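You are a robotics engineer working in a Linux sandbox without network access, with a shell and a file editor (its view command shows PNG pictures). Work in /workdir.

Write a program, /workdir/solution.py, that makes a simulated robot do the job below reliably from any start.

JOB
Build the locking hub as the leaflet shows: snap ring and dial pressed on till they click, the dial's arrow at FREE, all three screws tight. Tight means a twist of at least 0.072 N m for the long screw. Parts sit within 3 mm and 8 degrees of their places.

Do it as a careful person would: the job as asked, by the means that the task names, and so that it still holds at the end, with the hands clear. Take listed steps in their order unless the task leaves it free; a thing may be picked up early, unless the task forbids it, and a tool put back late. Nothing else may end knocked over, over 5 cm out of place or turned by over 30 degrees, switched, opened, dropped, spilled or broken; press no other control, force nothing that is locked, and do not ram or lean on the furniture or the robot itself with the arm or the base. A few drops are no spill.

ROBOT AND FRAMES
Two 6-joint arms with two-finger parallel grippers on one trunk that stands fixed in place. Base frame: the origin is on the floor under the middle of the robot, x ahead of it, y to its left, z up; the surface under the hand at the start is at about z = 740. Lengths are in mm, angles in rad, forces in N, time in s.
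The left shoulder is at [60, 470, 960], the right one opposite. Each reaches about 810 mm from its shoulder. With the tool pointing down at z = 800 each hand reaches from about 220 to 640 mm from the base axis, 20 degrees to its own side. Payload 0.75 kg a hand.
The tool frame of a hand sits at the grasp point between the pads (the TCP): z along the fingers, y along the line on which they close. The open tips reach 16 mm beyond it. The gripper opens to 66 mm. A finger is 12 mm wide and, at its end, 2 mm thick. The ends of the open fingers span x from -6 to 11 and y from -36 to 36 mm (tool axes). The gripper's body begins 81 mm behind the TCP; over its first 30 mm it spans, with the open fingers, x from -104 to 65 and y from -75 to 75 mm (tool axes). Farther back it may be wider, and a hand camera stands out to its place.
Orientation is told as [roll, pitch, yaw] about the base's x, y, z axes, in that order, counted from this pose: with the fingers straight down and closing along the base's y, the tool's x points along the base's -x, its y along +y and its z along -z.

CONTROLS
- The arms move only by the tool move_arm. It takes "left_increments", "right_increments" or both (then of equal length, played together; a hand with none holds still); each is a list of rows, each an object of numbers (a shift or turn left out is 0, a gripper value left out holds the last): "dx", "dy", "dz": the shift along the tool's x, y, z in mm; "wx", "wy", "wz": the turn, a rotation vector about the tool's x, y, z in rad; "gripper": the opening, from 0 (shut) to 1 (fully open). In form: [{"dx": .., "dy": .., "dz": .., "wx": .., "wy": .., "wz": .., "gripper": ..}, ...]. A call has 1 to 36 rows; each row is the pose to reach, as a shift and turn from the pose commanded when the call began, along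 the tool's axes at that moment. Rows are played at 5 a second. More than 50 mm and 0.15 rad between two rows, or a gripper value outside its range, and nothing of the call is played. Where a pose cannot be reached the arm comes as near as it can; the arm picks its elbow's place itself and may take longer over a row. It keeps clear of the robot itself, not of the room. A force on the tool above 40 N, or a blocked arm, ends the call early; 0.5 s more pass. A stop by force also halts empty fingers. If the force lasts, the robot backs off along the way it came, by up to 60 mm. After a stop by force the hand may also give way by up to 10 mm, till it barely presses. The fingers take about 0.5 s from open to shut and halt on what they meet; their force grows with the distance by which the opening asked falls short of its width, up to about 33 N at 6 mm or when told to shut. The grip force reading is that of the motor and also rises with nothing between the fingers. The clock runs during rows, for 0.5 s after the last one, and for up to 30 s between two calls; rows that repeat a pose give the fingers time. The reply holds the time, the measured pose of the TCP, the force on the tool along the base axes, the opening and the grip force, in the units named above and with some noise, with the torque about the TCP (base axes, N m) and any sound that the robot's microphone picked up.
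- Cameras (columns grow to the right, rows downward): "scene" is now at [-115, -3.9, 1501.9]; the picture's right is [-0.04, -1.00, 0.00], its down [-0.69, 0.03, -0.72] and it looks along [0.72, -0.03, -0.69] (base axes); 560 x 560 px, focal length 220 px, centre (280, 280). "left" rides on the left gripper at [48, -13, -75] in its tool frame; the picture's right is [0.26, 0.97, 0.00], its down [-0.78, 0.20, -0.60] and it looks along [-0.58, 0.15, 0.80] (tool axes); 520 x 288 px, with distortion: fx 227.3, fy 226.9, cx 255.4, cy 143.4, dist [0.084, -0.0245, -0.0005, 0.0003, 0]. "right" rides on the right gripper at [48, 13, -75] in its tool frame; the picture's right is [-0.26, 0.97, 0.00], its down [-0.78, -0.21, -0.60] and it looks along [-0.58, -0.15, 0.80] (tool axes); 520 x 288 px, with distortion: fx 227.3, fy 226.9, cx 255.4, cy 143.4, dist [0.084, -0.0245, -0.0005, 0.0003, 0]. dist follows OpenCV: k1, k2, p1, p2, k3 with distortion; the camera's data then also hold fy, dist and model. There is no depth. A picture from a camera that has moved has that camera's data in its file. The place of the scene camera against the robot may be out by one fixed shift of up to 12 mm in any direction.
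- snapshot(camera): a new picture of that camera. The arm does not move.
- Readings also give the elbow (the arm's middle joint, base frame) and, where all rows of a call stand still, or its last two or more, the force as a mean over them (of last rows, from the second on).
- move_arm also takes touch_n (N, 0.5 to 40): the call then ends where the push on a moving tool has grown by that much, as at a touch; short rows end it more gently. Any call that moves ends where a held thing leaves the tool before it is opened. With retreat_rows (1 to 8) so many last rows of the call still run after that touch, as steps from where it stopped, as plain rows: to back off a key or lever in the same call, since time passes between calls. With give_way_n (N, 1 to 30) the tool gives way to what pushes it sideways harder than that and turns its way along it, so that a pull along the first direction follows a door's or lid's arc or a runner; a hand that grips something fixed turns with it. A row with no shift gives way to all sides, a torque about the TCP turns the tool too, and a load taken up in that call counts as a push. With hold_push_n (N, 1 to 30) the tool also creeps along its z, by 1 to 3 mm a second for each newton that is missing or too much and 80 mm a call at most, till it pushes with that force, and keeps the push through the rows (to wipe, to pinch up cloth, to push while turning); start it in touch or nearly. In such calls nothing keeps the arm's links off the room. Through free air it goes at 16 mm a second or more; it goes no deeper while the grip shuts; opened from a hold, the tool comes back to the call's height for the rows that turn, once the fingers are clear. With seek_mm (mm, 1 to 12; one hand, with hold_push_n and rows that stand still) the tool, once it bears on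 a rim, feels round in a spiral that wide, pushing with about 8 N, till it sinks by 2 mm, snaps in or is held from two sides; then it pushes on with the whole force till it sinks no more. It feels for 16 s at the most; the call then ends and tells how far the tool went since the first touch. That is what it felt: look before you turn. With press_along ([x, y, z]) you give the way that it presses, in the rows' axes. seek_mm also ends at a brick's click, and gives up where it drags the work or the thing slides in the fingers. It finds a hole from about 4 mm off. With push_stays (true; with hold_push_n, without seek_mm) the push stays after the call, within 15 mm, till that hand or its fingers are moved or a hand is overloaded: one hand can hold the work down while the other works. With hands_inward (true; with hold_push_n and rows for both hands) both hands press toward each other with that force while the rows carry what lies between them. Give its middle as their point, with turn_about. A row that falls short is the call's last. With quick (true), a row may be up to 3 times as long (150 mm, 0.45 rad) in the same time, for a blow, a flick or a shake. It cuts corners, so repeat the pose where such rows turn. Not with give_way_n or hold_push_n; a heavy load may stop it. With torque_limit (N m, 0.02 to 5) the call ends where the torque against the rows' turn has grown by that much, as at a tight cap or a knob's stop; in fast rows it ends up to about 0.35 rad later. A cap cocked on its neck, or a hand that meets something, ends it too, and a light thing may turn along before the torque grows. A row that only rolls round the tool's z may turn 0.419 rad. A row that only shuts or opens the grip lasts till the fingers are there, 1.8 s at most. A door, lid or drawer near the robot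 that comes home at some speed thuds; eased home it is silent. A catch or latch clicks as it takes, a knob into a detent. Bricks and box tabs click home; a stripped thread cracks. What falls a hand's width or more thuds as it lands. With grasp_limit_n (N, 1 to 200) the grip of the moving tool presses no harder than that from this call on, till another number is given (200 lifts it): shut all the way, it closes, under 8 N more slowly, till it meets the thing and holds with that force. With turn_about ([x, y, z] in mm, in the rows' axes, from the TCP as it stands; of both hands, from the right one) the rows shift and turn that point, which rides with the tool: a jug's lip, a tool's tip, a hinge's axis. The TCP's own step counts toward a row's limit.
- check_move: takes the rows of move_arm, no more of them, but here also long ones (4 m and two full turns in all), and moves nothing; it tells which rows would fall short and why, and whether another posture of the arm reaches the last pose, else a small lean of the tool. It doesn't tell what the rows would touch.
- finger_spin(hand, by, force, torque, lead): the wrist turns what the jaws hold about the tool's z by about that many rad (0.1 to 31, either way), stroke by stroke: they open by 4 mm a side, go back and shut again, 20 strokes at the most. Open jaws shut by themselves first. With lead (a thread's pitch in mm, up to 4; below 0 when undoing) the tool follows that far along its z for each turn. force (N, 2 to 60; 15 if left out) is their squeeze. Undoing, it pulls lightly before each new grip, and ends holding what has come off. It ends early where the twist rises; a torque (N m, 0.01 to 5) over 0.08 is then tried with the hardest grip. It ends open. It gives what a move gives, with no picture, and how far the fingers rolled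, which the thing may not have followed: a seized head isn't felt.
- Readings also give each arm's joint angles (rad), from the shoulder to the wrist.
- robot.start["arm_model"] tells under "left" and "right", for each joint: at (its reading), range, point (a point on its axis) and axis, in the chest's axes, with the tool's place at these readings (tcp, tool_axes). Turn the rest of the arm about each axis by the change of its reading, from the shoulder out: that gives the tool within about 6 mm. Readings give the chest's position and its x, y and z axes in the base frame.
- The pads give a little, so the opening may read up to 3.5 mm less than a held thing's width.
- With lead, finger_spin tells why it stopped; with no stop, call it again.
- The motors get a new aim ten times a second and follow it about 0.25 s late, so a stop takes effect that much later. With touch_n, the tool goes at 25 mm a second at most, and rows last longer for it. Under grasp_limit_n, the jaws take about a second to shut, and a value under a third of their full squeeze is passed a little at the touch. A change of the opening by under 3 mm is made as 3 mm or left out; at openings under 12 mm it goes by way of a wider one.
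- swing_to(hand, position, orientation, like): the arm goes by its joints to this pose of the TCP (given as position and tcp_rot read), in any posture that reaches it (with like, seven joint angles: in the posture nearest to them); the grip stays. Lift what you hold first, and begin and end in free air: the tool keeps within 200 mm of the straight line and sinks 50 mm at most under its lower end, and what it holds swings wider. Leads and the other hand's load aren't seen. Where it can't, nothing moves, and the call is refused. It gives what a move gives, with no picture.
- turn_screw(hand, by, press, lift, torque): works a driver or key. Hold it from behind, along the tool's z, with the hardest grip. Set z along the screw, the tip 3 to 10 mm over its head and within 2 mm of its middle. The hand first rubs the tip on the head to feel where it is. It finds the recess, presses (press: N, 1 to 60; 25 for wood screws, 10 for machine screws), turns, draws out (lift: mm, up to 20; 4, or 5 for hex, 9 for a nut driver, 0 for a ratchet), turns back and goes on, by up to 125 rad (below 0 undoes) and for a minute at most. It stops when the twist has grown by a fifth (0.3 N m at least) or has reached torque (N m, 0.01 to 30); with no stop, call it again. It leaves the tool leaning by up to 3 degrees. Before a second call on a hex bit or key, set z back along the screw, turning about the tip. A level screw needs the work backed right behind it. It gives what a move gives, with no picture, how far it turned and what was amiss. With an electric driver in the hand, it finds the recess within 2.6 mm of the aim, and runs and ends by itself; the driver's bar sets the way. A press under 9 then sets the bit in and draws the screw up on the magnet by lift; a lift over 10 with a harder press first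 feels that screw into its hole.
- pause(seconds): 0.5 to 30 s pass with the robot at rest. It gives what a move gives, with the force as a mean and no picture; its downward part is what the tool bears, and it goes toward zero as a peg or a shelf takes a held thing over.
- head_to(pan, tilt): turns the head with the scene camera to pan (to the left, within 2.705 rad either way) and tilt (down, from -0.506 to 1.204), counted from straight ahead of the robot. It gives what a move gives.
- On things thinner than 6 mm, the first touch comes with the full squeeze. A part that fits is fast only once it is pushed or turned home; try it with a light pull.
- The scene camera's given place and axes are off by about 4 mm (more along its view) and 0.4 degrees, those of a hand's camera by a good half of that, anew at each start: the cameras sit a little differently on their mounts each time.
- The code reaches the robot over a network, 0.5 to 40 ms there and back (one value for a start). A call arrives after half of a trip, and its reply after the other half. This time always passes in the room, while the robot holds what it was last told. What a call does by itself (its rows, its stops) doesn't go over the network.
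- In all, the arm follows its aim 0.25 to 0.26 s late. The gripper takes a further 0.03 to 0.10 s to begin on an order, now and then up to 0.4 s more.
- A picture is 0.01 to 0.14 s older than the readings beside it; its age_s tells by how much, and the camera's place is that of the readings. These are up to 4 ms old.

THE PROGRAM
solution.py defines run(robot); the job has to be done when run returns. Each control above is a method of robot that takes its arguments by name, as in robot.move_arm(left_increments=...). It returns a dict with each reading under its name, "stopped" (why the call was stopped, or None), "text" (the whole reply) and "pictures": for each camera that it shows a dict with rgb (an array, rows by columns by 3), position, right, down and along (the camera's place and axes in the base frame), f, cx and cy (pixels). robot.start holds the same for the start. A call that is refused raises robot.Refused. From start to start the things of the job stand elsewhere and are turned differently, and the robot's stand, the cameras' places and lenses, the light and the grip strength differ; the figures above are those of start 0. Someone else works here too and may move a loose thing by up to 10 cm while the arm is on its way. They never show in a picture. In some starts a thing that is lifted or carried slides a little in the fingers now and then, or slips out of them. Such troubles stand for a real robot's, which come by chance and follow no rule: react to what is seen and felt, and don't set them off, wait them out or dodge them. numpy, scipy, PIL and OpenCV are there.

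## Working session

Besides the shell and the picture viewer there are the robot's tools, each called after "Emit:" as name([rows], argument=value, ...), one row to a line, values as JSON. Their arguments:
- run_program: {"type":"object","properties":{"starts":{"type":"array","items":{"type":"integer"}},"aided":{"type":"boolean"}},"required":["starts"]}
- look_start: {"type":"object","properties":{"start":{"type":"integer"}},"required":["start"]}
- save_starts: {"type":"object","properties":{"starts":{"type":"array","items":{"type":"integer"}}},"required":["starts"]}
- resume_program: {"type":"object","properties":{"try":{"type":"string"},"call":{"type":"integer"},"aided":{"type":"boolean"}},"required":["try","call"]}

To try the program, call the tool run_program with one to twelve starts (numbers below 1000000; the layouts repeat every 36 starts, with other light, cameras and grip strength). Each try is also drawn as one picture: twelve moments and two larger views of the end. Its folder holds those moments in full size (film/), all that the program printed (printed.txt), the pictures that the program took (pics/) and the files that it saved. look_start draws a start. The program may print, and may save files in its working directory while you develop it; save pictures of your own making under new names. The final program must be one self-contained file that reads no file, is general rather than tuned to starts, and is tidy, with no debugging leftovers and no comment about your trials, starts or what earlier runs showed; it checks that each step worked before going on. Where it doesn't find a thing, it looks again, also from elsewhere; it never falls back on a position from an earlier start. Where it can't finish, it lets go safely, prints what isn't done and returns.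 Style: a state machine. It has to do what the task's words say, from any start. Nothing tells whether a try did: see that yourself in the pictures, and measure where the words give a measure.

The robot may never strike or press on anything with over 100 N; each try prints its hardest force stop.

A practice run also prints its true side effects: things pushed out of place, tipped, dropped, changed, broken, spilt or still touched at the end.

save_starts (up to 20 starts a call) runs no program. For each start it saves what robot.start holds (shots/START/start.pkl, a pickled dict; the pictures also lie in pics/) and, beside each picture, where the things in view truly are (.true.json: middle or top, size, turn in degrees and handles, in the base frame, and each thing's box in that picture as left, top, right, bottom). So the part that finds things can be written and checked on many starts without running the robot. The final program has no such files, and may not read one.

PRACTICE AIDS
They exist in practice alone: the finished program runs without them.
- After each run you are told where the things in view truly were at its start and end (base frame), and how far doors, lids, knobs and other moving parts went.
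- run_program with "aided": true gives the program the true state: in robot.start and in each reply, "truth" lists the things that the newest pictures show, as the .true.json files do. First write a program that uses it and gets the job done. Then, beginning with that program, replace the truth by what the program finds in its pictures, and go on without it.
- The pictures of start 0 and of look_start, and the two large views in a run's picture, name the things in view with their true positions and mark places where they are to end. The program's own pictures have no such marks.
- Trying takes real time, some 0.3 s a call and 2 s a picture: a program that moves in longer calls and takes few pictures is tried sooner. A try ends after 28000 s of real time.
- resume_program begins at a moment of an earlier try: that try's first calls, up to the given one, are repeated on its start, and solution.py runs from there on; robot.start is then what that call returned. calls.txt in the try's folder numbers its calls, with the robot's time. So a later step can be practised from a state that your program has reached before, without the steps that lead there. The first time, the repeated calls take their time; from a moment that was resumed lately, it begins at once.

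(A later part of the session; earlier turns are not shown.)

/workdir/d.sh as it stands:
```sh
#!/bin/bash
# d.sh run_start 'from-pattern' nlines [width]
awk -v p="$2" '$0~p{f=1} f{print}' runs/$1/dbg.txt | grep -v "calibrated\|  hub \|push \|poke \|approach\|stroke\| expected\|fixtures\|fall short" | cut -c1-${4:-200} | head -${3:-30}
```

```bash
cd /workdir; cat src/i_survey.py
```

```text
# ---------------------------------------------------------------- finding things

FAR_VIEWS = [(0.0, 0.0, 210), (-0.8, 0.3, 210), (0.8, 0.3, 210), (0.0, 0.45, 300)]
NEAR_VIEWS = [(0.0, 0.6, 150), (-0.8, 0.3, 150), (0.8, 0.3, 150)]
OVERLOOKS = [(200, 560, 0.25), (200, 490, 0.8), (200, 350, 0.25), (200, 210, 0.25), (200, 70, 0.8), (200, 70, 0.25),
             (330, 70, -0.3), (400, 140, -0.3), (470, 210, -0.3), (470, 140, 0.8), (470, 280, 0.8), (470, 350, -0.3),
             (470, 420, -0.3), (470, 490, -0.3), (330, 490, -0.3), (330, 350, -0.3)]
CELL = 3.0
TILE = 20
GRID = np.stack(np.meshgrid(np.arange(170, 900, CELL), np.arange(-760, 760, CELL), TABLE, indexing="ij"), -1)[:, :, 0]
FAR_OFF = np.array([1.5, 1.5, 1.5, 0.006, 0.006, 0.006])
RESTING = np.array([6.0, 6.0, 3.0, 0.012, 0.012, 0.15])
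IN_HOLDER = np.array([6.0, 6.0, 3.0, 0.04, 0.04, 0.03])
LEANING = np.array([6.0, 6.0, 4.0, 0.1, 0.1, 0.15])
TILTS = [rot_exp(polar(tilt, a)) for tilt in (0.22, 0.48) for a in np.arange(8) * np.pi / 4]


def view_worth(picture, P):
    """How well a picture shows these points: best from near and from above, and not at all if they are hidden."""
    ray = picture.pose[:3, 3] - P
    distance = np.linalg.norm(ray, axis=-1)
    return picture.clear(picture.project(P)) * (ray[..., 2] / distance) * np.minimum(300.0 / distance, 1.3) ** 2


def best_views(pictures, P, count=3, hiding=()):
    """The few pictures that show some points best and well; one at least."""
    views = []
    for picture in pictures:
        worth = view_worth(picture, P)
        for other in hiding if worth.any() else ():
            worth = worth * (1 - 0.7 * other.shape.hides(P, picture.pose[:3, 3]))
        views.append((-worth.mean() * (worth > 0).mean() * (worth.max() > 0.15), picture))
    return ranked(views)[:np.clip(sum(cost < -0.03 for cost, _ in views), 1, count)]


def table_colour(pictures, middle):
    """The commonest colour of the table round a point, as one camera sees it."""
    P = GRID[::4, ::4][np.linalg.norm((GRID[::4, ::4] - middle) / [200, 450, 1e3], np.inf, -1) < 1]
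    worth = np.array([view_worth(picture, P) for picture in pictures])
    tones = np.array([sample(picture.tones, picture.project(P[None]))[0] for picture in pictures])
    tones = tones[worth.argmax(0), np.arange(len(P))][worth.max(0) > 0.2]
    alike = cdist(*[tones - 0.8 * (tones @ LIGHT)[:, None]] * 2) < 4.0
    return np.median(tones[alike[alike.sum(1).argmax()]], 0)


def table_maps(pictures, middle):
    """Tells for the grid where it has the colour of the table round a point, where that of wood, and where edges show.

    From here on, the pictures' tones count from the table's.
    """
    usual = {side: table_colour([picture for picture in pictures if picture.side == side], middle) for side in ("left", "right")}
    worth = np.array([view_worth(picture, GRID) for picture in pictures])
    good, votes = worth > np.maximum(0.5 * worth.max(0), 0.08), 0.0
    for picture, counts in zip(pictures, good):
        picture.tones -= usual[picture.side]
        change = ndimage.gaussian_filter(picture.tones, (0.8, 0.8, 0))
        light = change @ LIGHT
        alike = np.linalg.norm(change - light[..., None], axis=-1) < 5.5
        alike &= abs(light - np.median(np.append(light[alike], 0))) < 30.0
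        edgy = np.hypot(*picture.slopes).max(-1) * (picture.blocked == 0) > 3.0
        marks = np.float32(np.dstack([alike, change @ BLUE < -28.0, ndimage.maximum_filter(edgy, 9)]))
        votes = votes + counts * np.moveaxis(sample(marks, picture.project(GRID)), -1, 0)
    return votes > np.array([0.6, 0.6, 0.45])[:, None, None] * good.sum(0)


def table_margin(bare):
    """How far the grid's points lie inside the table's edge."""
    patches, _ = ndimage.label(ndimage.binary_opening(bare, iterations=4))
    largest = patches == np.bincount(patches[patches > 0]).argmax()
    inside = cv2.fillConvexPoly(np.zeros(bare.shape, np.uint8), cv2.convexHull(cv2.findNonZero(np.uint8(largest))), 1)
    return CELL * ndimage.distance_transform_edt(np.pad(inside, 1))[1:-1, 1:-1]


def footprint(mask, half, turns, allowed):
    """The pose of the rectangle on the table that a mask over the grid fills best, with none of it round about."""
    ticks = np.arange(-int(norm(half) / CELL) - 5, int(norm(half) / CELL) + 6) * CELL
    P, found = np.stack(np.meshgrid(ticks, ticks, -1e3, indexing="ij"), -1)[:, :, 0], []
    for turn in turns:
        depth = gaps(P, [block(pose(R=rot_z(turn)), 0.0, half=half)])[..., 0]
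        inside, outside = (depth > -25) & (depth < -2), (depth > 2) & (depth < 12)
        value = allowed * cv2.filter2D(mask.astype(np.float32), -1, inside / inside.sum() - outside / outside.sum())
        found.append((-value.max(), pose(GRID.reshape(-1, 3)[value.argmax()], rot_z(turn))))
    return ranked(found)[0]


def likely_places(shape, attitudes, pictures, floor, wanted, count):
    """The poses over the wanted points of the grid at which a shape's outline lies best on the pictures' edges."""
    value = np.zeros((len(attitudes), 3, *wanted.shape))
    for row, column in product(range(0, wanted.shape[0], TILE), range(0, wanted.shape[1], TILE)):
        tile = np.s_[row:row + TILE, column:column + TILE]
        P = floor[tile][wanted[tile]]
        for (j, picture), (k, A) in product(enumerate(best_views(pictures, P) if len(P) else []), enumerate(attitudes)):
            value[k, j][tile][wanted[tile]] = agreement(shape, picture, shifted(A, P.mean(0)), P - P.mean(0))
    value = np.sort(ndimage.maximum_filter(value, (1, 1, 3, 3)) + 0.1 * value, 1)
    value = 0.65 * value[:, 2] + 0.35 * value[:, 1]
    best = value.max(0) * wanted
    tops = np.argwhere((best == ndimage.maximum_filter(best, 9)) & (best > 0.15))
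    return ranked((-best[i, j], shifted(attitudes[value[:, i, j].argmax()], floor[i, j])) for i, j in tops)[:count]


def rod_bonus(fit, rod):
    """What adds to a rod's score: lying, it is not of wood and its edges end with it; a pin that stands is dark."""
    views = {view: view.pose @ fit.between(view, rod) for view in fit.poses if isinstance(view, Picture)}
    axis = np.arange(3, 24, 3)[None, :, None] * UP
    tones = np.array([np.median(sample(view.tones, view.project(apply(T, axis)))[0], 0) for view, T in views.items()])
    if lying(fit.poses[rod]):
        length = rod.shape.tubes[0, 5] + 4.0
        onward = np.mean([agreement(rod.shape, view, T, np.outer([-length, length], T[:3, 2])) for view, T in views.items()], 0)
        return -0.25 * np.mean(tones @ BLUE < -15.0) - max(onward.max() - 0.12, 0)
    return (rod.shape is PIN) * (0.35 * np.mean(abs(tones @ LIGHT + 52.0) < 16.0) - 0.2)


def confirm(shape, pictures, guesses, span, sigmas, period=0.0, hiding=()):
    """The score and the pose of a shape near some guesses, by the pictures that show that place best."""
    outline, count = shape.outline(1e3 * UP + 300.0), 5 if shape is PIN else 3
    views, found = best_views(pictures, apply(guesses[0], outline[::5, :3]), count, hiding), []
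    for start in spots(shape, views[:1], guesses, span, sigmas, period, 3 + len(guesses) // 4, hiding)[:4] + guesses[:1]:
        thing = Thing(shape, start)
        doubts = {thing: doubt(sigmas, thing, pose(start[:3, 3])), **{view: doubt(FAR_OFF, view, start) for view in views}}
        fit = Fit([thing], views, doubts, (4, 2), hiding=hiding)
        found.append((fit.score(least=0.4 * count * len(outline)) + rod_bonus(fit, thing), fit.poses[thing]))
    return best_of(found)


class Survey(Bench):
    """Finds the base, the parts and what they stand on, in pictures from the hands' cameras."""

    def __init__(self, robot):
        super().__init__(robot)
        self.area, self.stores = None, {}

    def overlook(self, arm, x, y, heading=0.25):
        """A picture from high over a place on the arm's side of the table; after a setback, from a little elsewhere."""
        T = pose([x + abs(120 * self.whim()), -arm.sign * (y + abs(200 * self.whim())), 965], tool_axes(heading * arm.sign, 0))
        self.use(arm)
        self.travel(arm, arm.leant(T, arm.mount[:3, 3]), OPENING)
        return arm.look(arm.partner)

    def find_base(self):
        """Looks for the base from over the table, from one place after another; tells which arm saw it."""
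        for (x, y), arm in product(((220, 130), (360, 130), (300, 320)), self.arms):
            picture = self.overlook(arm, x, y)
            guesses = [pose([x + 210, -arm.sign * (y - 110), FLANGE], rot_z(turn)) for turn in (0, 0.09, -0.09)]
            score, found = spot(BASE, [picture], guesses, 160, [15, 15, 15, 0.07, 0.07, 0.1], tries=10)
            say('base pic', picture.index, 'score %.2f' % score, untwist(found) * DEG)
            if score > SEEN:
                self.base.pose, self.sightings = pose([*found[:2, 3], FLANGE], rot_z(yaw_of(found))), []
                return arm
        raise Trouble("the base is not found")

    def gauge(self, arm, wishes, base_doubt=1e-3):
        """Measures an arm's errors by looking at the base from several sides."""
        self.use(arm)
        for wish in wishes:
            known = any(hand is arm for hand, *_ in self.sightings)
            views = [(abs(np.array([turn, lean, distance]) - wish) @ [1, 2, 0.012] + self.whim(), T)
                     for distance in range(150, 331, 30)
                     for turn, lean, T in viewpoints(arm, self.base.pose[:3, 3], distance, self.blocks())]
            self.travel(arm, ranked(views), OPENING)
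            span, sigmas = (16, [6, 6, 6, 0.04, 0.04, 0.04]) if known else (60, [20, 20, 15, 0.08, 0.08, 0.1])
            self.locate(arm, arm.look(), arm.q, span, sigmas)
            self.calibrate(base_doubt)
        if sum(hand is arm for hand, *_ in self.sightings) < 3:
            raise Trouble("the base is not seen well")

    def survey(self):
        """Looks over the whole table, and finds what stands on it."""
        for arm in self.arms:
            arm.set_trim(np.eye(4))
        pictures = [self.overlook(arm, *place) for arm in self.arms for place in OVERLOOKS]
        bare, wood, edgy = table_maps(pictures, self.base.pose[:3, 3])
        if not self.find_fixtures(pictures, bare, wood) and not self.floors:
            raise Trouble("the board and the screws' holder are not found")
        self.find_parts(pictures, edgy)

    def find_fixtures(self, pictures, bare, wood):
        """Finds the table's edge, the board, the screws' holder and the leaflet; tells whether it did."""
        margin, turns, sigmas = table_margin(bare), np.arange(-1.55, 1.6, 0.05), [10, 10, 2, 0.005, 0.005, 0.05]
        guess = footprint(wood & (margin > 0), (75, 100), turns, margin > 50)
        first, board = best_of(confirm(BOARD, pictures, [guess @ pose(R=rot_z(turn))], 16, sigmas) for turn in (0, np.pi))
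        beside = gaps(GRID, [block(board, FLANGE, half=(75, 100))])[..., 0] > 10
        guess = footprint(wood & beside & (margin > 0), (30, 70), turns, margin > 50)
        second, holder = confirm(HOLDER, pictures, [guess @ pose(R=rot_z(turn)) for turn in (0, 0.08, -0.08)], 25, sigmas)
        behind = (margin > 0) & (GRID[..., 0] > self.base.pose[0, 3] + 150)
        leaflet = footprint(~bare, (96, 210), np.arange(-0.5, 0.51, 0.04), behind)
        say('fixtures %.2f %.2f' % (first, second), *[np.r_[T[:3, 3], np.degrees(yaw_of(T))] for T in (board, holder, leaflet)])
        self.found = board, holder, leaflet
        if min(first, second) < SEEN:
            return False
        board, holder = (pose([*T[:2, 3], TABLE], rot_z(yaw_of(T))) for T in (board, holder))
        self.stores = {WASHER: [board @ pose([-35, 10, 24])], SNAP_RING: [board @ pose([-40, -60, 24])],
                       PIN: [board @ pose([x, 69.6, 12]) for x in (-35.4, 35.4)],
                       SCREW: [holder @ pose([0, y, 12]) for y in (-40, 0, 40)]}
        self.floors = [block(board, TABLE + 12, half=(75, 100)), block(board @ pose([0, 70, 0]), TABLE + 18, half=(50, 14)),
                       block(self.stores[WASHER][0], TABLE + 24, 11), block(self.stores[SNAP_RING][0], TABLE + 24, 8),
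                       block(holder, TABLE + 12, half=(30, 70))]
        self.holders[SCREW] = block(holder, TABLE + 52, half=(15, 60))
        self.tall = [block(leaflet, TABLE + 53 * (k + 1), half=(105 - 17 * k, 230)) for k in range(5)]
        self.area, sparse = (margin > 10) & (GRID[..., 0] < 780), np.s_[::5, ::5]
        self.tabletop, self.margin = GRID[sparse][self.area[sparse]], margin[sparse][self.area[sparse]]
        return True

    def others(self, part):
        """What a part cannot stand in the midst of."""
        known = [other for other in (*self.parts, self.driver) if other.pose is not None and other is not part]
        holders = [holder for shape, holder in self.holders.items() if shape is not part.shape]
        return [block(self.base.pose, FLANGE + 33, 14), *self.tall, *holders, *map(self.outline, known)]

    def possible(self, part, T):
        hull = part.hull(T)
        if lying(T) and gaps(hull.mean(0), self.grounds()[1:]).min() < 1.5:
            return False
        on_hub = part.dropped and hull[:, 2].min() > FLANGE - 3
        return on_hub or gaps(np.r_[hull.mean(0)[:2], TABLE], self.others(part)).min() > 0.4 * part.radius

    def in_store(self, part, T):
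        return any(norm((T - store)[:3, 3]) < 9 and not lying(T) for store in self.stores.get(part.shape, []))

    def credit(self, part, T):
        """What adds to the score of a part's pose: that its store is there, less the times that it was doubted there."""
        return 0.15 * self.in_store(part, T) - 0.12 * sum(norm((part.hull(T).mean(0) - place)[:2]) < 10 for place in part.doubted)

    def weigh_up(self, part, pictures, guesses, floor):
        """The scores and the poses of a part near some guesses. Beside a step, it may lean on that."""
        hiding = [Clutter(self.blocks(part))]
        found = [confirm(part.shape, pictures, [T], 9, LEANING if part.leans(T) else RESTING, part.period, hiding) for T in guesses]
        found = [(score + self.credit(part, T), T) for score, T in found if self.possible(part, T)]
        for k, T in enumerate(ranked((-score, T) for score, T in found if score > 0.18)[:4]):
            place = part.hull(T).mean(0)
            heights = floor[np.hypot(*(floor - place)[..., :2].T).T < part.radius + 22][:, 2]
            if np.ptp(heights) > 0 and not part.rod and (k == 0 or best_of(found)[0] < SURE):
                guesses = [part.laid(R, [*place[:2], heights.min()]) for R in TILTS]
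                score, S = confirm(part.shape, pictures, guesses, 15, LEANING, part.period, hiding)
                found += [(score - 0.04, S)] * bool(part.leans(S) and self.possible(part, S))
        return found

    def seek_on_hub(self, part, pictures):
        """The scores and the poses of a part that may have fallen on the hub."""
        axes = part.attitudes()[-1] if part.rod else [np.eye(3), *TILTS]
        places = [self.base.pose[:3, 3] + UP * height for height in np.arange(part.entry, max(part.entry - 30, -3), -7.0)]
        return [confirm(part.shape, pictures, [part.laid(R, place) for R in axes], 48, LEANING, part.period) for place in places]

    def follow_lead(self, part):
        """Takes a part to be at the next place at which it may have been seen."""
        part.leads = [T for T in part.leads if self.possible(part, T)]
        part.pose = part.leads.pop(0) if part.leads else None
        if part is self.driver and part.pose is not None:
            self.holders[DRIVER] = block(part.pose, TABLE + 40, 36)

    def doubt_place(self, part, gone=False):
        """Lets the other places at which a part may have been seen have their turn, and this one last or not at all."""
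        part.doubted += [part.hull(part.pose).mean(0)] * part.rod
        if part.leads or gone:
            part.leads += [part.pose] * (not gone)
            self.follow_lead(part)

    def find_parts(self, pictures, edgy):
        """Finds each loose part: where it was, or else, the large ones first, in its store or anywhere on the table."""
        grounds, to_edge = self.grounds(), CELL * ndimage.distance_transform_edt(~edgy)
        floor = GRID + UP * np.where(gaps(GRID - UP, grounds) < 0, grounds[:, 6] - TABLE, 0).max(-1, keepdims=True)
        for part in self.loose():
            score, T = best_of(self.weigh_up(part, pictures, [] if part.pose is None else [part.pose], floor))
            if part.pose is not None: say(' expected', part.name, '%.2f' % score); part.score = score
            part.pose = T if score > SEEN else None
        for part in sorted((part for part in self.loose() if part.pose is None), key=lambda part: -part.radius):
            wanted = self.area & (to_edge < part.radius) & (gaps(GRID, self.others(part)).min(-1) > 0.5 * part.radius)
            found = self.weigh_up(part, pictures, self.stores.get(part.shape, []), floor)
            for axes in part.attitudes():
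                if best_of(found)[0] < SURE:
                    attitudes = [part.laid(R, np.zeros(3)) for R in axes]
                    places = likely_places(part.shape, attitudes, pictures, floor, wanted, 6 + len(axes))
                    found += self.weigh_up(part, pictures, places, floor)
            if part.dropped and best_of(found)[0] < SURE:
                found += self.seek_on_hub(part, pictures)
            part.leads, least = [], max(UNSEEN, best_of(found)[0] - 0.25)
            for T in ranked((-score, T) for score, T in found if score > least):
                if len(part.leads) < 5 and all(norm((T - lead)[:2, 3]) > 12 for lead in part.leads):
                    part.leads.append(T)
            if best_of(found)[0] > SEEN:
                self.follow_lead(part)
            part.score = best_of(found)[0]; say(' sought', part.name, '%.2f' % part.score, len(part.leads), None if part.pose is None else (np.round(part.pose[:3, 3]), round(np.degrees(tilt_of(part.pose)))), '' if part.pose is None else truth_of(self, part, part.pose))
        for part in self.loose():
            if part.pose is None:
                self.follow_lead(part)
```

```bash
cd /workdir; ./d.sh 061_start161 '^== c12' 150 230 | cut -c1-230
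```

```text
== c12 call 941 t 1118 real 2339
PLAN long screw left worth 2.12 at [604.  91. 752.] tilt 0.00 lean 0.60 heading -5 turn 300 None False t 1118
  first pic 229 score 0.63 [-0.6  5.3  1.1  0.2  0.1  0. ] TRUE 601 95 z752..816 yaw 5 tilt 0
  second pic 230 score [0.62 0.46] [-0.5  0.1 -0.   0.1  0.   0.2] [602.85  96.28 753.11]
  miss [ 0.24 -0.47  0.24]
  width 7.8 force 31.1
  hand pics [231] part [0.57] hub [] w 7.8 slid [ 6.8 -1.   0.5 -1.  -5.8  0. ]
== h12 call 955 t 1136 real 2379
  hand pics [233, 234] part [0.82 0.63] hub [0.   0.82 0.   0.67 0.   0.   0.   0.4  0.11 0.31] w 7.8 slid [-10.   -0.1   1.8  -0.3   8.3   0. ]
    off [-10.7   2.   70.5   0.2   8.1  -0.1] cams [ 0.1  0.5  0.2 -0.1 -0.  -0. ] [-0.  -0.3 -0.5  0.   0.  -0. ] TRUE 420 -87 z839..903 yaw -60 tilt 5
  hand pics [235, 236] part [0.34 0.7 ] hub [0.   0.85 0.   0.64 0.   0.   0.1  0.31 0.13 0.39] w 5.1 slid [-3.2  1.5  1.2  1.3  2.1 -0. ]
    off [-3.9  2.6 51.8  1.1  2.   0.3] cams [-0.3  0.4  0.  -0.  -0.  -0. ] [ 0.3  0.1  0.5 -0.   0.  -0. ] TRUE 419 -91 z829..894 yaw -53 tilt 5
TROUBLE Trouble the long screw has left the fingers in insert setbacks 0 t 1176
  inspect pics [240, 241] part [0.34 0.56] hub [0.09 0.7  0.   0.68 0.   0.   0.31 0.26 0.13 0.27] off [-0.1  0.1 12.3  0.6  0.4  0. ] TRUE 421 -30 z772..836 yaw 3 tilt 0
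== n12 call 999 t 1195 real 2710
== c13 call 999 t 1195 real 2710
    turn owed 41.9 m0 [1.9 0.4 6.4] m1 [1.  0.8 5.3] w 7.4 F [ -9. -10.  10.] lift 0.0 real 2759
    turn owed 41.9 m0 [-4.   5.4 -1.8] m1 [-2.9  6.1 -1.2] w 0.0 F [-6. -6.  2.] lift 0.9 real 2819
    turn owed 41.9 m0 [-5.9  6.8 -1.6] m1 [-3.2  5.9 -1.5] w 0.0 F [-6. -4.  0.] lift 1.7 real 2857
    turn owed 41.9 m0 [-4.6  5.1 -1.5] m1 [-3.5  5.6 -1.4] w 0.0 F [-7. -4.  1.] lift 2.0 real 2911
    turn owed 39.9 m0 [-4.6  4.7 -1.9] m1 [ 5.5 -3.9 -1.4] w 6.6 F [-5. -7.  1.] lift 2.0 real 2968
    turn owed 37.8 m0 [-3.4  3.4 -1.7] m1 [ 4.  -3.7 -1.7] w 7.8 F [-6. -8.  2.] lift 2.0 real 3044
    turn owed 35.8 m0 [-3.1  3.6 -1.6] m1 [ 4.6 -3.6 -1.3] w 7.8 F [-6. -7.  2.] lift 2.0 real 3098
  [1022] STOPPED: stopped in row 5 (right hand): the held thing left the tool; the commanded pose is now the measured one
    turn owed 35.5 m0 [-3.7  4.8 -1.8] m1 [-5.7  8.5 -1.4] w 0.0 F [-5. -4. -1.] lift 2.0 real 3152
    turn owed 33.5 m0 [ 0.3 -0.6 -0. ] m1 [-0.  -2.7 -0.8] w 7.8 F [ -9. -10.  -0.] lift 2.0 real 3182
    turn owed 31.4 m0 [ 0.4 -1.3 -0.2] m1 [-0.4 -2.5 -0.7] w 7.8 F [-6. -7.  2.] lift 2.0 real 3203
    turn owed 29.4 m0 [-0.2 -0.6 -0.7] m1 [ 0.4 -2.7 -1.1] w 7.8 F [-10. -10.   0.] lift 2.0 real 3218
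    turn owed 27.4 m0 [ 0.6 -1.3 -0.8] m1 [-0.4 -2.7 -1.3] w 7.8 F [-10. -10.   1.] lift 2.0 real 3239
    turn owed 25.3 m0 [ 0.1 -0.9 -0.9] m1 [ 0.2 -2.7 -1. ] w 7.8 F [-10. -10.   1.] lift 2.0 real 3258
    turn owed 23.3 m0 [ 0.6 -0.9 -0.7] m1 [ 0.2 -2.8 -1.1] w 7.8 F [-10. -12.   2.] lift 2.0 real 3279
    turn owed 21.3 m0 [ 0.7 -1.4 -1.2] m1 [-0.3 -2.8 -1.5] w 7.8 F [-10. -11.   1.] lift 2.0 real 3301
    turn owed 19.2 m0 [ 0.5 -0.5 -0.4] m1 [ 0.4 -2.8 -1. ] w 7.8 F [-10. -11.   2.] lift 2.0 real 3320
    turn owed 17.2 m0 [ 0.4 -0.8 -1. ] m1 [ 0.  -2.7 -1.6] w 7.8 F [ -9. -10.   1.] lift 2.0 real 3345
    turn owed 15.1 m0 [ 0.2 -0.6 -0.9] m1 [ 0.6 -2.7 -1.6] w 7.8 F [-10. -11.   2.] lift 2.0 real 3367
    turn owed 13.1 m0 [ 0.9 -0.6 -1.3] m1 [ 0.7 -2.8 -1.6] w 7.8 F [ -8. -10.   1.] lift 2.0 real 3401
    turn owed 11.1 m0 [ 0.7 -0.3 -0.7] m1 [ 0.4 -2.7 -1.5] w 7.8 F [-10. -10.   2.] lift 2.0 real 3423
    turn owed 9.0 m0 [ 0.5 -0.5 -1.6] m1 [ 0.5 -2.7 -1.4] w 7.8 F [-11. -12.   0.] lift 2.0 real 3467
    turn owed 7.0 m0 [ 0.8 -0.7 -1. ] m1 [ 2.  -3.1 -1.5] w 7.8 F [-10. -10.   1.] lift 2.0 real 3498
    turn owed 5.0 m0 [ 0.9 -0.3 -0.8] m1 [ 2.8 -3.2 -0.5] w 7.4 F [ -9. -10.   2.] lift 2.0 real 3519
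    turn owed 2.9 m0 [ 0.7  0.  -1.7] m1 [ 2.3 -3.2 -1.3] w 7.8 F [ -9. -10.   0.] lift 2.0 real 3542
    turn owed 0.9 m0 [ 1.2 -1.  -1.4] m1 [ 3.1 -3.2 -0.6] w 7.4 F [ -8. -10.   2.] lift 2.0 real 3586
    turn owed -1.1 m0 [ 1.  -0.7 -1.7] m1 [ 3.2 -3.2 -0.5] w 7.4 F [ -9. -10.   1.] lift 2.0 real 3620
    TRUE 483 -65 z764..828 yaw 17 tilt 0
== r10 call 1061 t 1451 real 3630
STUDY 10 right pic 245 score 0.93 cross 17 cost 0.10 TRUE 483 -65 z764..828 yaw 17 tilt 0
    turn owed 41.9 m0 [1.  0.2 1. ] m1 [-0.7  1.   0.7] w 8.2 F [-6. -7.  1.] lift 0.0 real 3681
    turn owed 39.9 m0 [-2.5  3.   0.6] m1 [2.4 0.8 1. ] w 7.8 F [-3. -4.  0.] lift -0.3 real 3717
    turn owed 37.9 m0 [-2.4  3.   0.8] m1 [2.5 0.9 1.1] w 7.8 F [-3. -5. -1.] lift -0.7 real 3752
    turn owed 35.8 m0 [-2.6  4.3  0.7] m1 [3.  0.8 1. ] w 7.8 F [-4. -6.  2.] lift -1.1 real 3785
    turn owed 33.8 m0 [-2.5  4.4  0.8] m1 [3.6 0.5 1. ] w 7.8 F [-3. -5.  1.] lift -1.4 real 3827
    turn owed 31.7 m0 [-2.6  4.1  0.8] m1 [3.3 0.8 0.9] w 7.8 F [-4. -5.  2.] lift -1.8 real 3867
    turn owed 29.7 m0 [-2.7  4.2  0.8] m1 [3.8 0.7 1. ] w 7.8 F [-3. -5.  2.] lift -2.2 real 3920
    turn owed 27.6 m0 [-2.7  4.7  0.9] m1 [4.  0.8 1. ] w 7.8 F [-3. -5.  2.] lift -2.7 real 3975
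    turn owed 25.6 m0 [-2.7  4.8  0.8] m1 [4.1 0.7 1.1] w 7.8 F [-4. -6.  4.] lift -3.0 real 4024
    turn owed 23.5 m0 [-3.   5.3  0.9] m1 [4.6 0.7 1.1] w 7.8 F [-3. -5.  3.] lift -3.0 real 4074
    turn owed 21.5 m0 [-2.9  5.   0.7] m1 [3.9 0.9 1.2] w 7.8 F [-3. -5.  4.] lift -3.0 real 4120
    turn owed 19.5 m0 [-2.9  4.5  1.2] m1 [3.6 0.7 1.2] w 7.8 F [-4. -6.  3.] lift -3.0 real 4164
    turn owed 17.4 m0 [-2.8  4.1  0.8] m1 [3.4 0.7 0.9] w 7.8 F [-3. -6.  3.] lift -3.0 real 4220
    turn owed 15.4 m0 [-2.5  5.3  0.8] m1 [4.  0.8 1.9] w 7.8 F [-4. -6.  5.] lift -3.0 real 4262
    turn owed 13.3 m0 [-2.4  4.9  1.1] m1 [4.5 0.7 0.9] w 7.8 F [-4. -6.  4.] lift -3.0 real 4302
    turn owed 11.3 m0 [-2.5  4.8  1. ] m1 [4.1 0.8 0.9] w 7.8 F [-3. -6.  3.] lift -3.0 real 4359
    turn owed 9.2 m0 [-2.7  5.2  1. ] m1 [5.  0.4 1. ] w 7.8 F [-4. -5.  4.] lift -3.0 real 4415
    turn owed 7.2 m0 [-2.7  5.7  0.8] m1 [5.6 0.5 1.1] w 7.4 F [-2. -5.  3.] lift -3.0 real 4483
  [1109] STOPPED: stopped in row 14 (right hand): the held thing left the tool; the commanded pose is now the measured one
    turn owed 5.8 m0 [-2.5  5.1  1. ] m1 [1.9 2.1 4.3] w 0.0 F [-2. -3.  0.] lift -3.0 real 4554
  [1111] STOPPED: stopped in row 12 (right hand): the held thing left the tool; the commanded pose is now the measured one
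    turn owed 4.6 m0 [-2.9  6.   0.6] m1 [-2.5  7.2  1.7] w 0.0 F [4. 5. 1.] lift -3.0 real 4612
    turn owed 4.6 m0 [-6.9  7.2  0.4] m1 [-3.9  7.3  0.2] w 0.0 F [-4. -3.  3.] lift -3.0 real 4675
    turn owed 4.6 m0 [-7.1  6.8  0.8] m1 [-3.7  7.5  0.1] w 0.0 F [-5. -3.  3.] lift -3.0 real 4742
    turn owed 4.6 m0 [-7.1  7.2  0.4] m1 [-4.2  7.7 -0. ] w 0.0 F [-4. -2.  4.] lift -3.0 real 4796
    turn owed 4.6 m0 [-7.4  7.3  0.6] m1 [-3.7  7.6  0.1] w 0.0 F [-5. -4.  4.] lift -3.0 real 4858
    TRUE 421 -36 z765..829 yaw 100 tilt 0
== r11 call 1122 t 1696 real 4888
TROUBLE Trouble the fingers do not get hold of the screw in run_down setbacks 0 t 1696
    turn owed 2.6 m0 [-0.1  0.2 -0.4] m1 [0.7 0.5 0. ] w 7.8 F [-6. -7.  0.] lift 0.0 real 4933
    turn owed 0.6 m0 [0.3 0.2 0.3] m1 [0.5 0.3 0.4] w 7.4 F [-6. -8.  0.] lift -0.1 real 4965
    turn owed -1.5 m0 [-0.5  0.6  0. ] m1 [ 0.9  0.3 -0.1] w 7.4 F [-5. -9.  1.] lift -0.1 real 4996
    TRUE 421 -36 z764..828 yaw 110 tilt 0
== r11 call 1142 t 1740 real 5001
STUDY 11 right pic 251 score 0.97 cross 21 cost 0.08 TRUE 421 -36 z764..828 yaw 110 tilt 0
    turn owed 44.0 m0 [-0.3  0.7 -0. ] m1 [ 0.9 -0.2  0.5] w 0.0 F [-5. -6.  0.] lift 0.0 real 5064
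    turn owed 44.0 m0 [ 1.1 -0.9  0.2] m1 [ 1.5 -1.1 -0.3] w 0.0 F [-4. -7.  0.] lift -0.1 real 5130
    turn owed 44.0 m0 [ 1.1 -1.6  0.3] m1 [ 1.4 -0.9 -0.4] w 0.0 F [-4. -6. -0.] lift -0.2 real 5186
    turn owed 44.0 m0 [ 1.3 -1.1  0. ] m1 [ 1.5 -1.1 -0.8] w 0.0 F [-7. -6.  1.] lift -0.3 real 5249
    turn owed 44.0 m0 [ 0.8 -0.9  0.2] m1 [ 1.5 -1.1 -0.4] w 0.0 F [-6. -6.  0.] lift -0.3 real 5308
    turn owed 44.0 m0 [ 1.4 -1.2  0.2] m1 [ 1.5 -1.2 -1.1] w 0.0 F [-5. -6.  1.] lift -0.5 real 5365
    TRUE 421 -36 z764..828 yaw 110 tilt 0
== r12 call 1168 t 1824 real 5401
TROUBLE Trouble the fingers do not get hold of the screw in run_down setbacks 1 t 1824
    turn owed 44.0 m0 [0.1 0.  0.8] m1 [-0.3 -0.5  0.2] w 0.0 F [-6. -6. -0.] lift 0.0 real 5440
    turn owed 44.0 m0 [-0.4  0.2 -0.1] m1 [ 0.2  0.3 -0.4] w 0.0 F [-4. -5.  0.] lift 0.1 real 5466
    turn owed 44.0 m0 [ 0.1  0.  -0.2] m1 [ 0.4  0.1 -0.4] w 0.0 F [-5. -6.  1.] lift 0.2 real 5491
    turn owed 44.0 m0 [-0.6  0.   0.1] m1 [-0.4  0.4  0.1] w 0.0 F [-5. -6.  0.] lift 0.1 real 5518
    turn owed 44.0 m0 [0.2 0.7 0.1] m1 [-0.2  0.4  0.1] w 0.0 F [-5. -6.  1.] lift 0.0 real 5542
    turn owed 44.0 m0 [ 0.1  0.3 -0.1] m1 [-0.   0.1 -0.1] w 0.0 F [-5. -6. -0.] lift 0.1 real 5566
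    TRUE 421 -36 z764..828 yaw 110 tilt 0
== r12 call 1195 t 1902 real 5583
TROUBLE Trouble the fingers do not get hold of the screw in run_down setbacks 2 t 1902
    turn owed 44.0 m0 [0.4 0.6 0.4] m1 [-0.1 -0.8 -0.6] w 0.0 F [-4. -6.  1.] lift 0.0 real 5708
    turn owed 44.0 m0 [ 0.1 -0.9 -0.7] m1 [-0.3 -0.3  0.2] w 0.0 F [-4. -5.  1.] lift 0.4 real 5727
    turn owed 44.0 m0 [-0.1 -0.1  0.2] m1 [ 0.  -0.7 -0.8] w 0.0 F [-4. -6.  1.] lift 0.3 real 5739
    turn owed 44.0 m0 [ 0.2 -0.2  0.3] m1 [ 0.3 -0.5 -1.1] w 0.0 F [-4. -6.  1.] lift 0.1 real 5757
    turn owed 44.0 m0 [-0.  -0.6 -0.6] m1 [ 0.2 -0.5 -0.6] w 0.0 F [-4. -6.  1.] lift 0.4 real 5776
    turn owed 44.0 m0 [-0.2 -0.4 -0.6] m1 [-0.1 -0.4 -0.6] w 0.0 F [-4. -6.  0.] lift 0.7 real 5792
    TRUE 421 -36 z764..828 yaw 110 tilt 0
== r12 call 1321 t 2062 real 5802
TROUBLE Trouble the fingers do not get hold of the screw in run_down setbacks 3 t 2062
    turn owed 44.0 m0 [-0.3  0.2 -0.2] m1 [ 0.5 -0.3 -0.9] w 0.0 F [-4. -6.  2.] lift 0.0 real 5825
    turn owed 44.0 m0 [ 0.2  0.4 -0.5] m1 [ 0.3 -0.1 -0.4] w 0.0 F [-4. -6.  1.] lift 0.3 real 5845
    turn owed 44.0 m0 [ 0.3 -0.2 -0.2] m1 [ 0.9 -0.4 -0.5] w 0.0 F [-4. -6.  1.] lift 0.4 real 5857
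    turn owed 44.0 m0 [ 1.2 -0.1  0.6] m1 [ 1.  -0.3 -0.2] w 0.0 F [-3. -6.  1.] lift 0.1 real 5870
    turn owed 44.0 m0 [ 0.2 -0.7 -0.2] m1 [ 0.7 -0.1 -0.1] w 0.0 F [-5. -5.  2.] lift 0.2 real 5889
    turn owed 44.0 m0 [-0.2  0.1  0.2] m1 [ 0.6 -0.8 -0.5] w 0.0 F [-4. -6.  0.] lift 0.1 real 5901
    TRUE 421 -36 z764..828 yaw 110 tilt 0
== r12 call 1346 t 2137 real 5912
TROUBLE Trouble the fingers do not get hold of the screw in run_down setbacks 4 t 2137
    turn owed 44.0 m0 [0.6 0.7 1.1] m1 [ 0.5 -0.8 -0.4] w 0.0 F [-5. -6.  2.] lift 0.0 real 5953
    turn owed 44.0 m0 [ 0.5 -0.7 -0.3] m1 [ 0.7 -0.7 -0.4] w 0.0 F [-3. -6.  0.] lift 0.1 real 5988
    turn owed 44.0 m0 [ 0.5 -1.1 -0.2] m1 [ 0.6 -1.  -0.2] w 0.0 F [-4. -6.  1.] lift 0.2 real 6020
    turn owed 44.0 m0 [ 0.4 -0.3 -0.3] m1 [ 0.5 -1.  -0.2] w 0.0 F [-5. -6.  1.] lift 0.4 real 6047
    turn owed 44.0 m0 [ 0.7 -1.3 -0.2] m1 [ 0.  -0.3 -0.1] w 0.0 F [-4. -5.  1.] lift 0.5 real 6078
    turn owed 44.0 m0 [ 0.  -0.6  0.2] m1 [ 0.5 -0.9 -0.3] w 0.0 F [-4. -5. -0.] lift 0.4 real 6102
    TRUE 421 -36 z764..828 yaw 110 tilt 0
== r12 call 1371 t 2212 real 6118
TROUBLE Trouble the fingers do not get hold of the screw in run_down setbacks 5 t 2212
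    turn owed 44.0 m0 [0.  0.6 0.2] m1 [ 0.1 -0.3 -0.4] w 0.0 F [-6. -6.  0.] lift 0.0 real 6145
    turn owed 44.0 m0 [-0.4 -0.3 -0.1] m1 [ 0.1 -1.1 -0.4] w 0.0 F [-5. -6.  0.] lift 0.0 real 6160
    turn owed 44.0 m0 [ 0.2 -0.5 -0.4] m1 [-0.1 -0.7  0.1] w 0.0 F [-4. -6.  1.] lift 0.2 real 6179
    turn owed 44.0 m0 [-0.1  0.   0.4] m1 [ 0.2 -1.  -0.7] w 0.0 F [-4. -6.  0.] lift 0.0 real 6196
    turn owed 44.0 m0 [ 0.  -0.6  0.3] m1 [-0.3 -0.8 -0.6] w 0.0 F [-4. -6.  1.] lift -0.1 real 6216
    turn owed 44.0 m0 [-0.  -0.3 -0.1] m1 [ 0.5 -1.3 -0. ] w 0.0 F [-3. -6.  2.] lift -0.1 real 6240
    TRUE 421 -36 z764..828 yaw 110 tilt 0
== r12 call 1396 t 2287 real 6252
TROUBLE Trouble the fingers do not get hold of the screw in run_down setbacks 6 t 2287
    turn owed 44.0 m0 [0.6 1.  1.1] m1 [ 0.6 -0.7 -0.2] w 0.0 F [-3. -6.  1.] lift 0.0 real 6371
    turn owed 44.0 m0 [ 0.4 -0.7  0.2] m1 [ 1.  -0.7 -0.4] w 0.0 F [-3. -7.  0.] lift -0.1 real 6397
    turn owed 44.0 m0 [ 0.7 -0.4 -0.2] m1 [ 0.1 -0.7 -0.1] w 0.0 F [-4. -6.  1.] lift -0.0 real 6426
    turn owed 44.0 m0 [-0.7 -0.7 -0.1] m1 [ 1.2 -1.1 -0.7] w 0.0 F [-3. -5.  1.] lift 0.0 real 6452
    turn owed 44.0 m0 [ 0.1 -1.1 -0.2] m1 [ 0.9 -1.3  0.1] w 0.0 F [-4. -6.  1.] lift 0.1 real 6478
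    turn owed 44.0 m0 [-0.  -0.8 -0.2] m1 [ 0.7 -0.7  0.1] w 0.0 F [-4. -6.  2.] lift 0.2 real 6502
    TRUE 421 -36 z764..828 yaw 110 tilt 0
== r12 call 1519 t 2444 real 6517
TROUBLE Trouble the fingers do not get hold of the screw in run_down setbacks 7 t 2444
    turn owed 44.0 m0 [-0.2  0.6  0.5] m1 [ 1.2 -1.2 -0.1] w 0.0 F [-3. -5.  1.] lift 0.0 real 6563
    turn owed 44.0 m0 [ 1.1 -1.3  0.4] m1 [ 1.  -0.8 -0.7] w 0.0 F [-4. -6.  2.] lift -0.2 real 6618
    turn owed 44.0 m0 [ 0.6 -0.8  0.4] m1 [ 0.7 -0.7 -0.8] w 0.0 F [-3. -6.  2.] lift -0.4 real 6677
    turn owed 44.0 m0 [ 1.8 -1.1  0.3] m1 [ 1.  -0.7 -1. ] w 0.0 F [-2. -5.  2.] lift -0.6 real 6735
    turn owed 44.0 m0 [ 0.7 -0.4  0.3] m1 [ 0.9 -0.7 -1.3] w 0.0 F [-4. -6.  1.] lift -0.7 real 6801
    turn owed 44.0 m0 [ 1.3 -0.7  0.6] m1 [ 1.1 -0.9 -1.4] w 0.0 F [-3. -5.  2.] lift -1.0 real 6858
```

```bash
cd /workdir; cat tmp/fv.py; cat tmp/dev.py | head -150; ls runs/061_start161 | grep -v "^ck_" | head -20
```

```text
# view fits of a run: fv.py run idx,... [crop] [-n] [cols]
exec(open('/workdir/tmp/env.py').read())
run=rundir(sys.argv[1]); P=stream(run+'/pics.pkl'); F=stream(run+'/fits2.pkl') if glob.glob(run+'/fits2.pkl') else []
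idx=[int(x) for x in sys.argv[2].split(',')]
crop=int(sys.argv[3]) if len(sys.argv)>3 else 200; ims=[]; cols=4 if len(idx)>6 or len(idx)==4 else 3
def pic(e):
    p=Picture(e['pic'],e['place']); p.blocked=np.unpackbits(e['blocked'])[:p.blocked.size].reshape(p.blocked.shape); return p
for i in idx:
    p=pic(P[i]); fs=[f for f in F if f[0]==i]
    if fs:
        _,place,ts=fs[-1]; ts=[t for t in ts if t[0]]; shown=[(globals()[n],T) for n,T,s in ts if s] or [(globals()[ts[0][0]],ts[0][1])]
        c=apply(shown[-1][1],[0,0,50 if shown[-1][0] in (SCREW, DRIVER) else 8])
        ims.append(overlay(p,shown,crop,1320//cols,c,i,'-n' not in sys.argv,place,[(globals()[n],T) for n,T,s in ts if not s]))
    else: ims.append(overlay(p,[],crop,1320//cols,apply(P[i]['tool'],[0,0,25]),i))
grid(ims,cols)


import pickle as _pk, time as _time, os, copy
np.set_printoptions(precision=2, suppress=True, linewidth=220)
DEG = np.array([1, 1, 1, 57.3, 57.3, 57.3])
class Rec:
    """dev wrapper: counts calls, keeps replies"""
    def __init__(s, robot, n=0):
        s._r = robot; s.n = n; s.start = robot.start; s.Refused = robot.Refused; s.truth = robot.start.get('truth') or []; s.t = 0; s.last = None
        global REC; REC = s
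    def __getattr__(s, name):
        if name.startswith('_'): raise AttributeError(name)
        f = getattr(s._r, name)
        def call(**kw):
            r = f(**kw); s.n += 1; s.last = r; s.t = r.get('t', s.t)
            if r.get('truth'): s.truth = r['truth']
            if r.get('stopped'): say('  [%d] STOPPED: %s' % (s.n, r['stopped'][:150]))
            elif name != 'snapshot' and extra(r).strip() and 'every row' not in r['text']: say('  [%d] TEXT: %s' % (s.n, extra(r)[:160]))
            return r
        return call
def extra(r):
    skip = ('t:', 'left_', 'right_', 'chest', 'head pan', 'right joints', 'left joints', 'stops so far')
    return ' | '.join(l for l in r['text'].split('\n') if not l.startswith(skip))
_out = open('dbg.txt', 'w'); _t0 = _time.time()
def say(*a):
    print(*a, file=_out); _out.flush()
PICS = []
_look = Arm.look
def look(self, *others):
    p = _look(self, *others); r = REC.last
    p.index = len(PICS); PICS.append(0)
    with open('pics.pkl', 'ab') as f:
        _pk.dump(dict(side=self.side, pic=r['pictures'][self.side], place=p.pose.copy(), tool=self.tool.copy(), q=self.q.copy(), width=self.width,
                      truth=r.get('truth'), call=REC.n, mount=self.mount.copy(), blocked=np.packbits(p.blocked)), f)
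    return p
Arm.look = look
def shape_name(sh): return next((k for k, v in globals().items() if v is sh), None)
def note(fit):
    with open('fits2.pkl', 'ab') as f:
        for p in fit.poses:
            if isinstance(p, Picture):
                shown = {t for (q, t) in fit.matches if q is p}
                _pk.dump((p.index, fit.poses[p], [(shape_name(t.shape), T, t in shown) for t, T in fit.poses.items() if not isinstance(t, Picture)]), f)
def note_pose(p, shape, T):
    with open('fits2.pkl', 'ab') as f: _pk.dump((p.index, p.pose, [(shape_name(shape), T, True)]), f)
_follow = Arm.follow
def follow(self, path, opening=None, free=True, **o):
    q0 = self.q.copy(); r = _follow(self, path, opening, free, **o)
    with open('moves.pkl', 'ab') as f:
        _pk.dump(dict(side=self.side, q0=q0, goal=path[-1], q=self.q.copy(), way=self.way.copy(), n=len(path), free=free, stop=r, force=self.force, call=REC.n,
                      err=self.tool[:3, 3] - self.true_pose(path[-1])[:3, 3], cmd=self.command.copy()), f)
    return r
Arm.follow = follow
def tpose(t):
    return pose([*t['centre'][:2], t['foot_top_z'][0]], rot_z(np.radians(t['yaw']) + np.pi / 2))
def truth_of(w, part, T):
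    ts = sorted([t for t in REC.truth if t['name'] == part.name], key=lambda t: norm(np.array(t['centre'][:2]) - T[:2, 3]))[:1]
    return ' '.join('TRUE %d %d z%d..%d yaw %d tilt %d' % (*t['centre'][:2], *t['foot_top_z'], t['yaw'] + 90, t['tilt']) for t in ts)
class _P(_pk.Pickler):
    def persistent_id(s, o):
        if isinstance(o, Rec): return ('rec',)
        if isinstance(o, Shape) and shape_name(o): return ('g', shape_name(o))
        if isinstance(o, type) and globals().get(o.__name__) is o and o.__module__ == Job.__module__: return ('g', o.__name__)
class _U(_pk.Unpickler):
    def persistent_load(s, i): return REC if i[0] == 'rec' else globals()[i[1]]
def mark_point(w, tag):
    with open('ck_%s.pkl' % tag, 'wb') as f: _P(f).dump((REC.n, w))
    say('== %s call %d t %.0f real %.0f' % (tag, REC.n, REC.t, _time.time() - _t0))
def restore(robot, path):
    Rec(robot); n, w = _U(open(path, 'rb')).load(); REC.n = n
    w.arms[0].partner, w.arms[1].partner = w.arms[::-1]
    for p, q in zip(w.parts, list_parts() if len(w.parts) == 14 else []): p.__dict__.update({k: v for k, v in q.__dict__.items() if k not in ('pose', 'mate', 'owed', 'untried', 'tight', 'pressed', 'low')})
    return w
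def drive(w, state, stop=None, most=12, limit=9000):
    import traceback
    n = 0
    while state and not (stop and stop(w, state)):
        try: state = state()
        except (Trouble, REC.Refused, np.linalg.LinAlgError) as t:
            say('TROUBLE', type(t).__name__, t, 'in', state.__name__, 'setbacks', w.setbacks, 't', round(REC.t)); n += 1; w.setbacks += 1
            if not isinstance(t, Trouble): say(traceback.format_exc()[-900:])
            state = w.recover if w.setbacks < PATIENCE + 8 else None
            if n > most: print('too many troubles'); break
        except Exception:
            say('CRASH', traceback.format_exc()[-1500:]); print('crash'); break
        if _time.time() - _t0 > limit: print('out of time'); break
    say('END t %.0f real %.0f fitted %d tight %d troubles %d' % (REC.t, _time.time() - _t0, len(w.fitted), 3 - len(w.slack_screws()), n))
    print('fitted %d troubles %d' % (len(w.fitted), n))
calls.txt
dbg.txt
film
film.png
fits2.pkl
moves.pkl
pics
pics.pkl
printed.txt
solution.py
```

```bash
cd /workdir; python3 tmp/fv.py 061_start161 229,230,231,233,234,235,236,240,241
```

```text
(no output)
```

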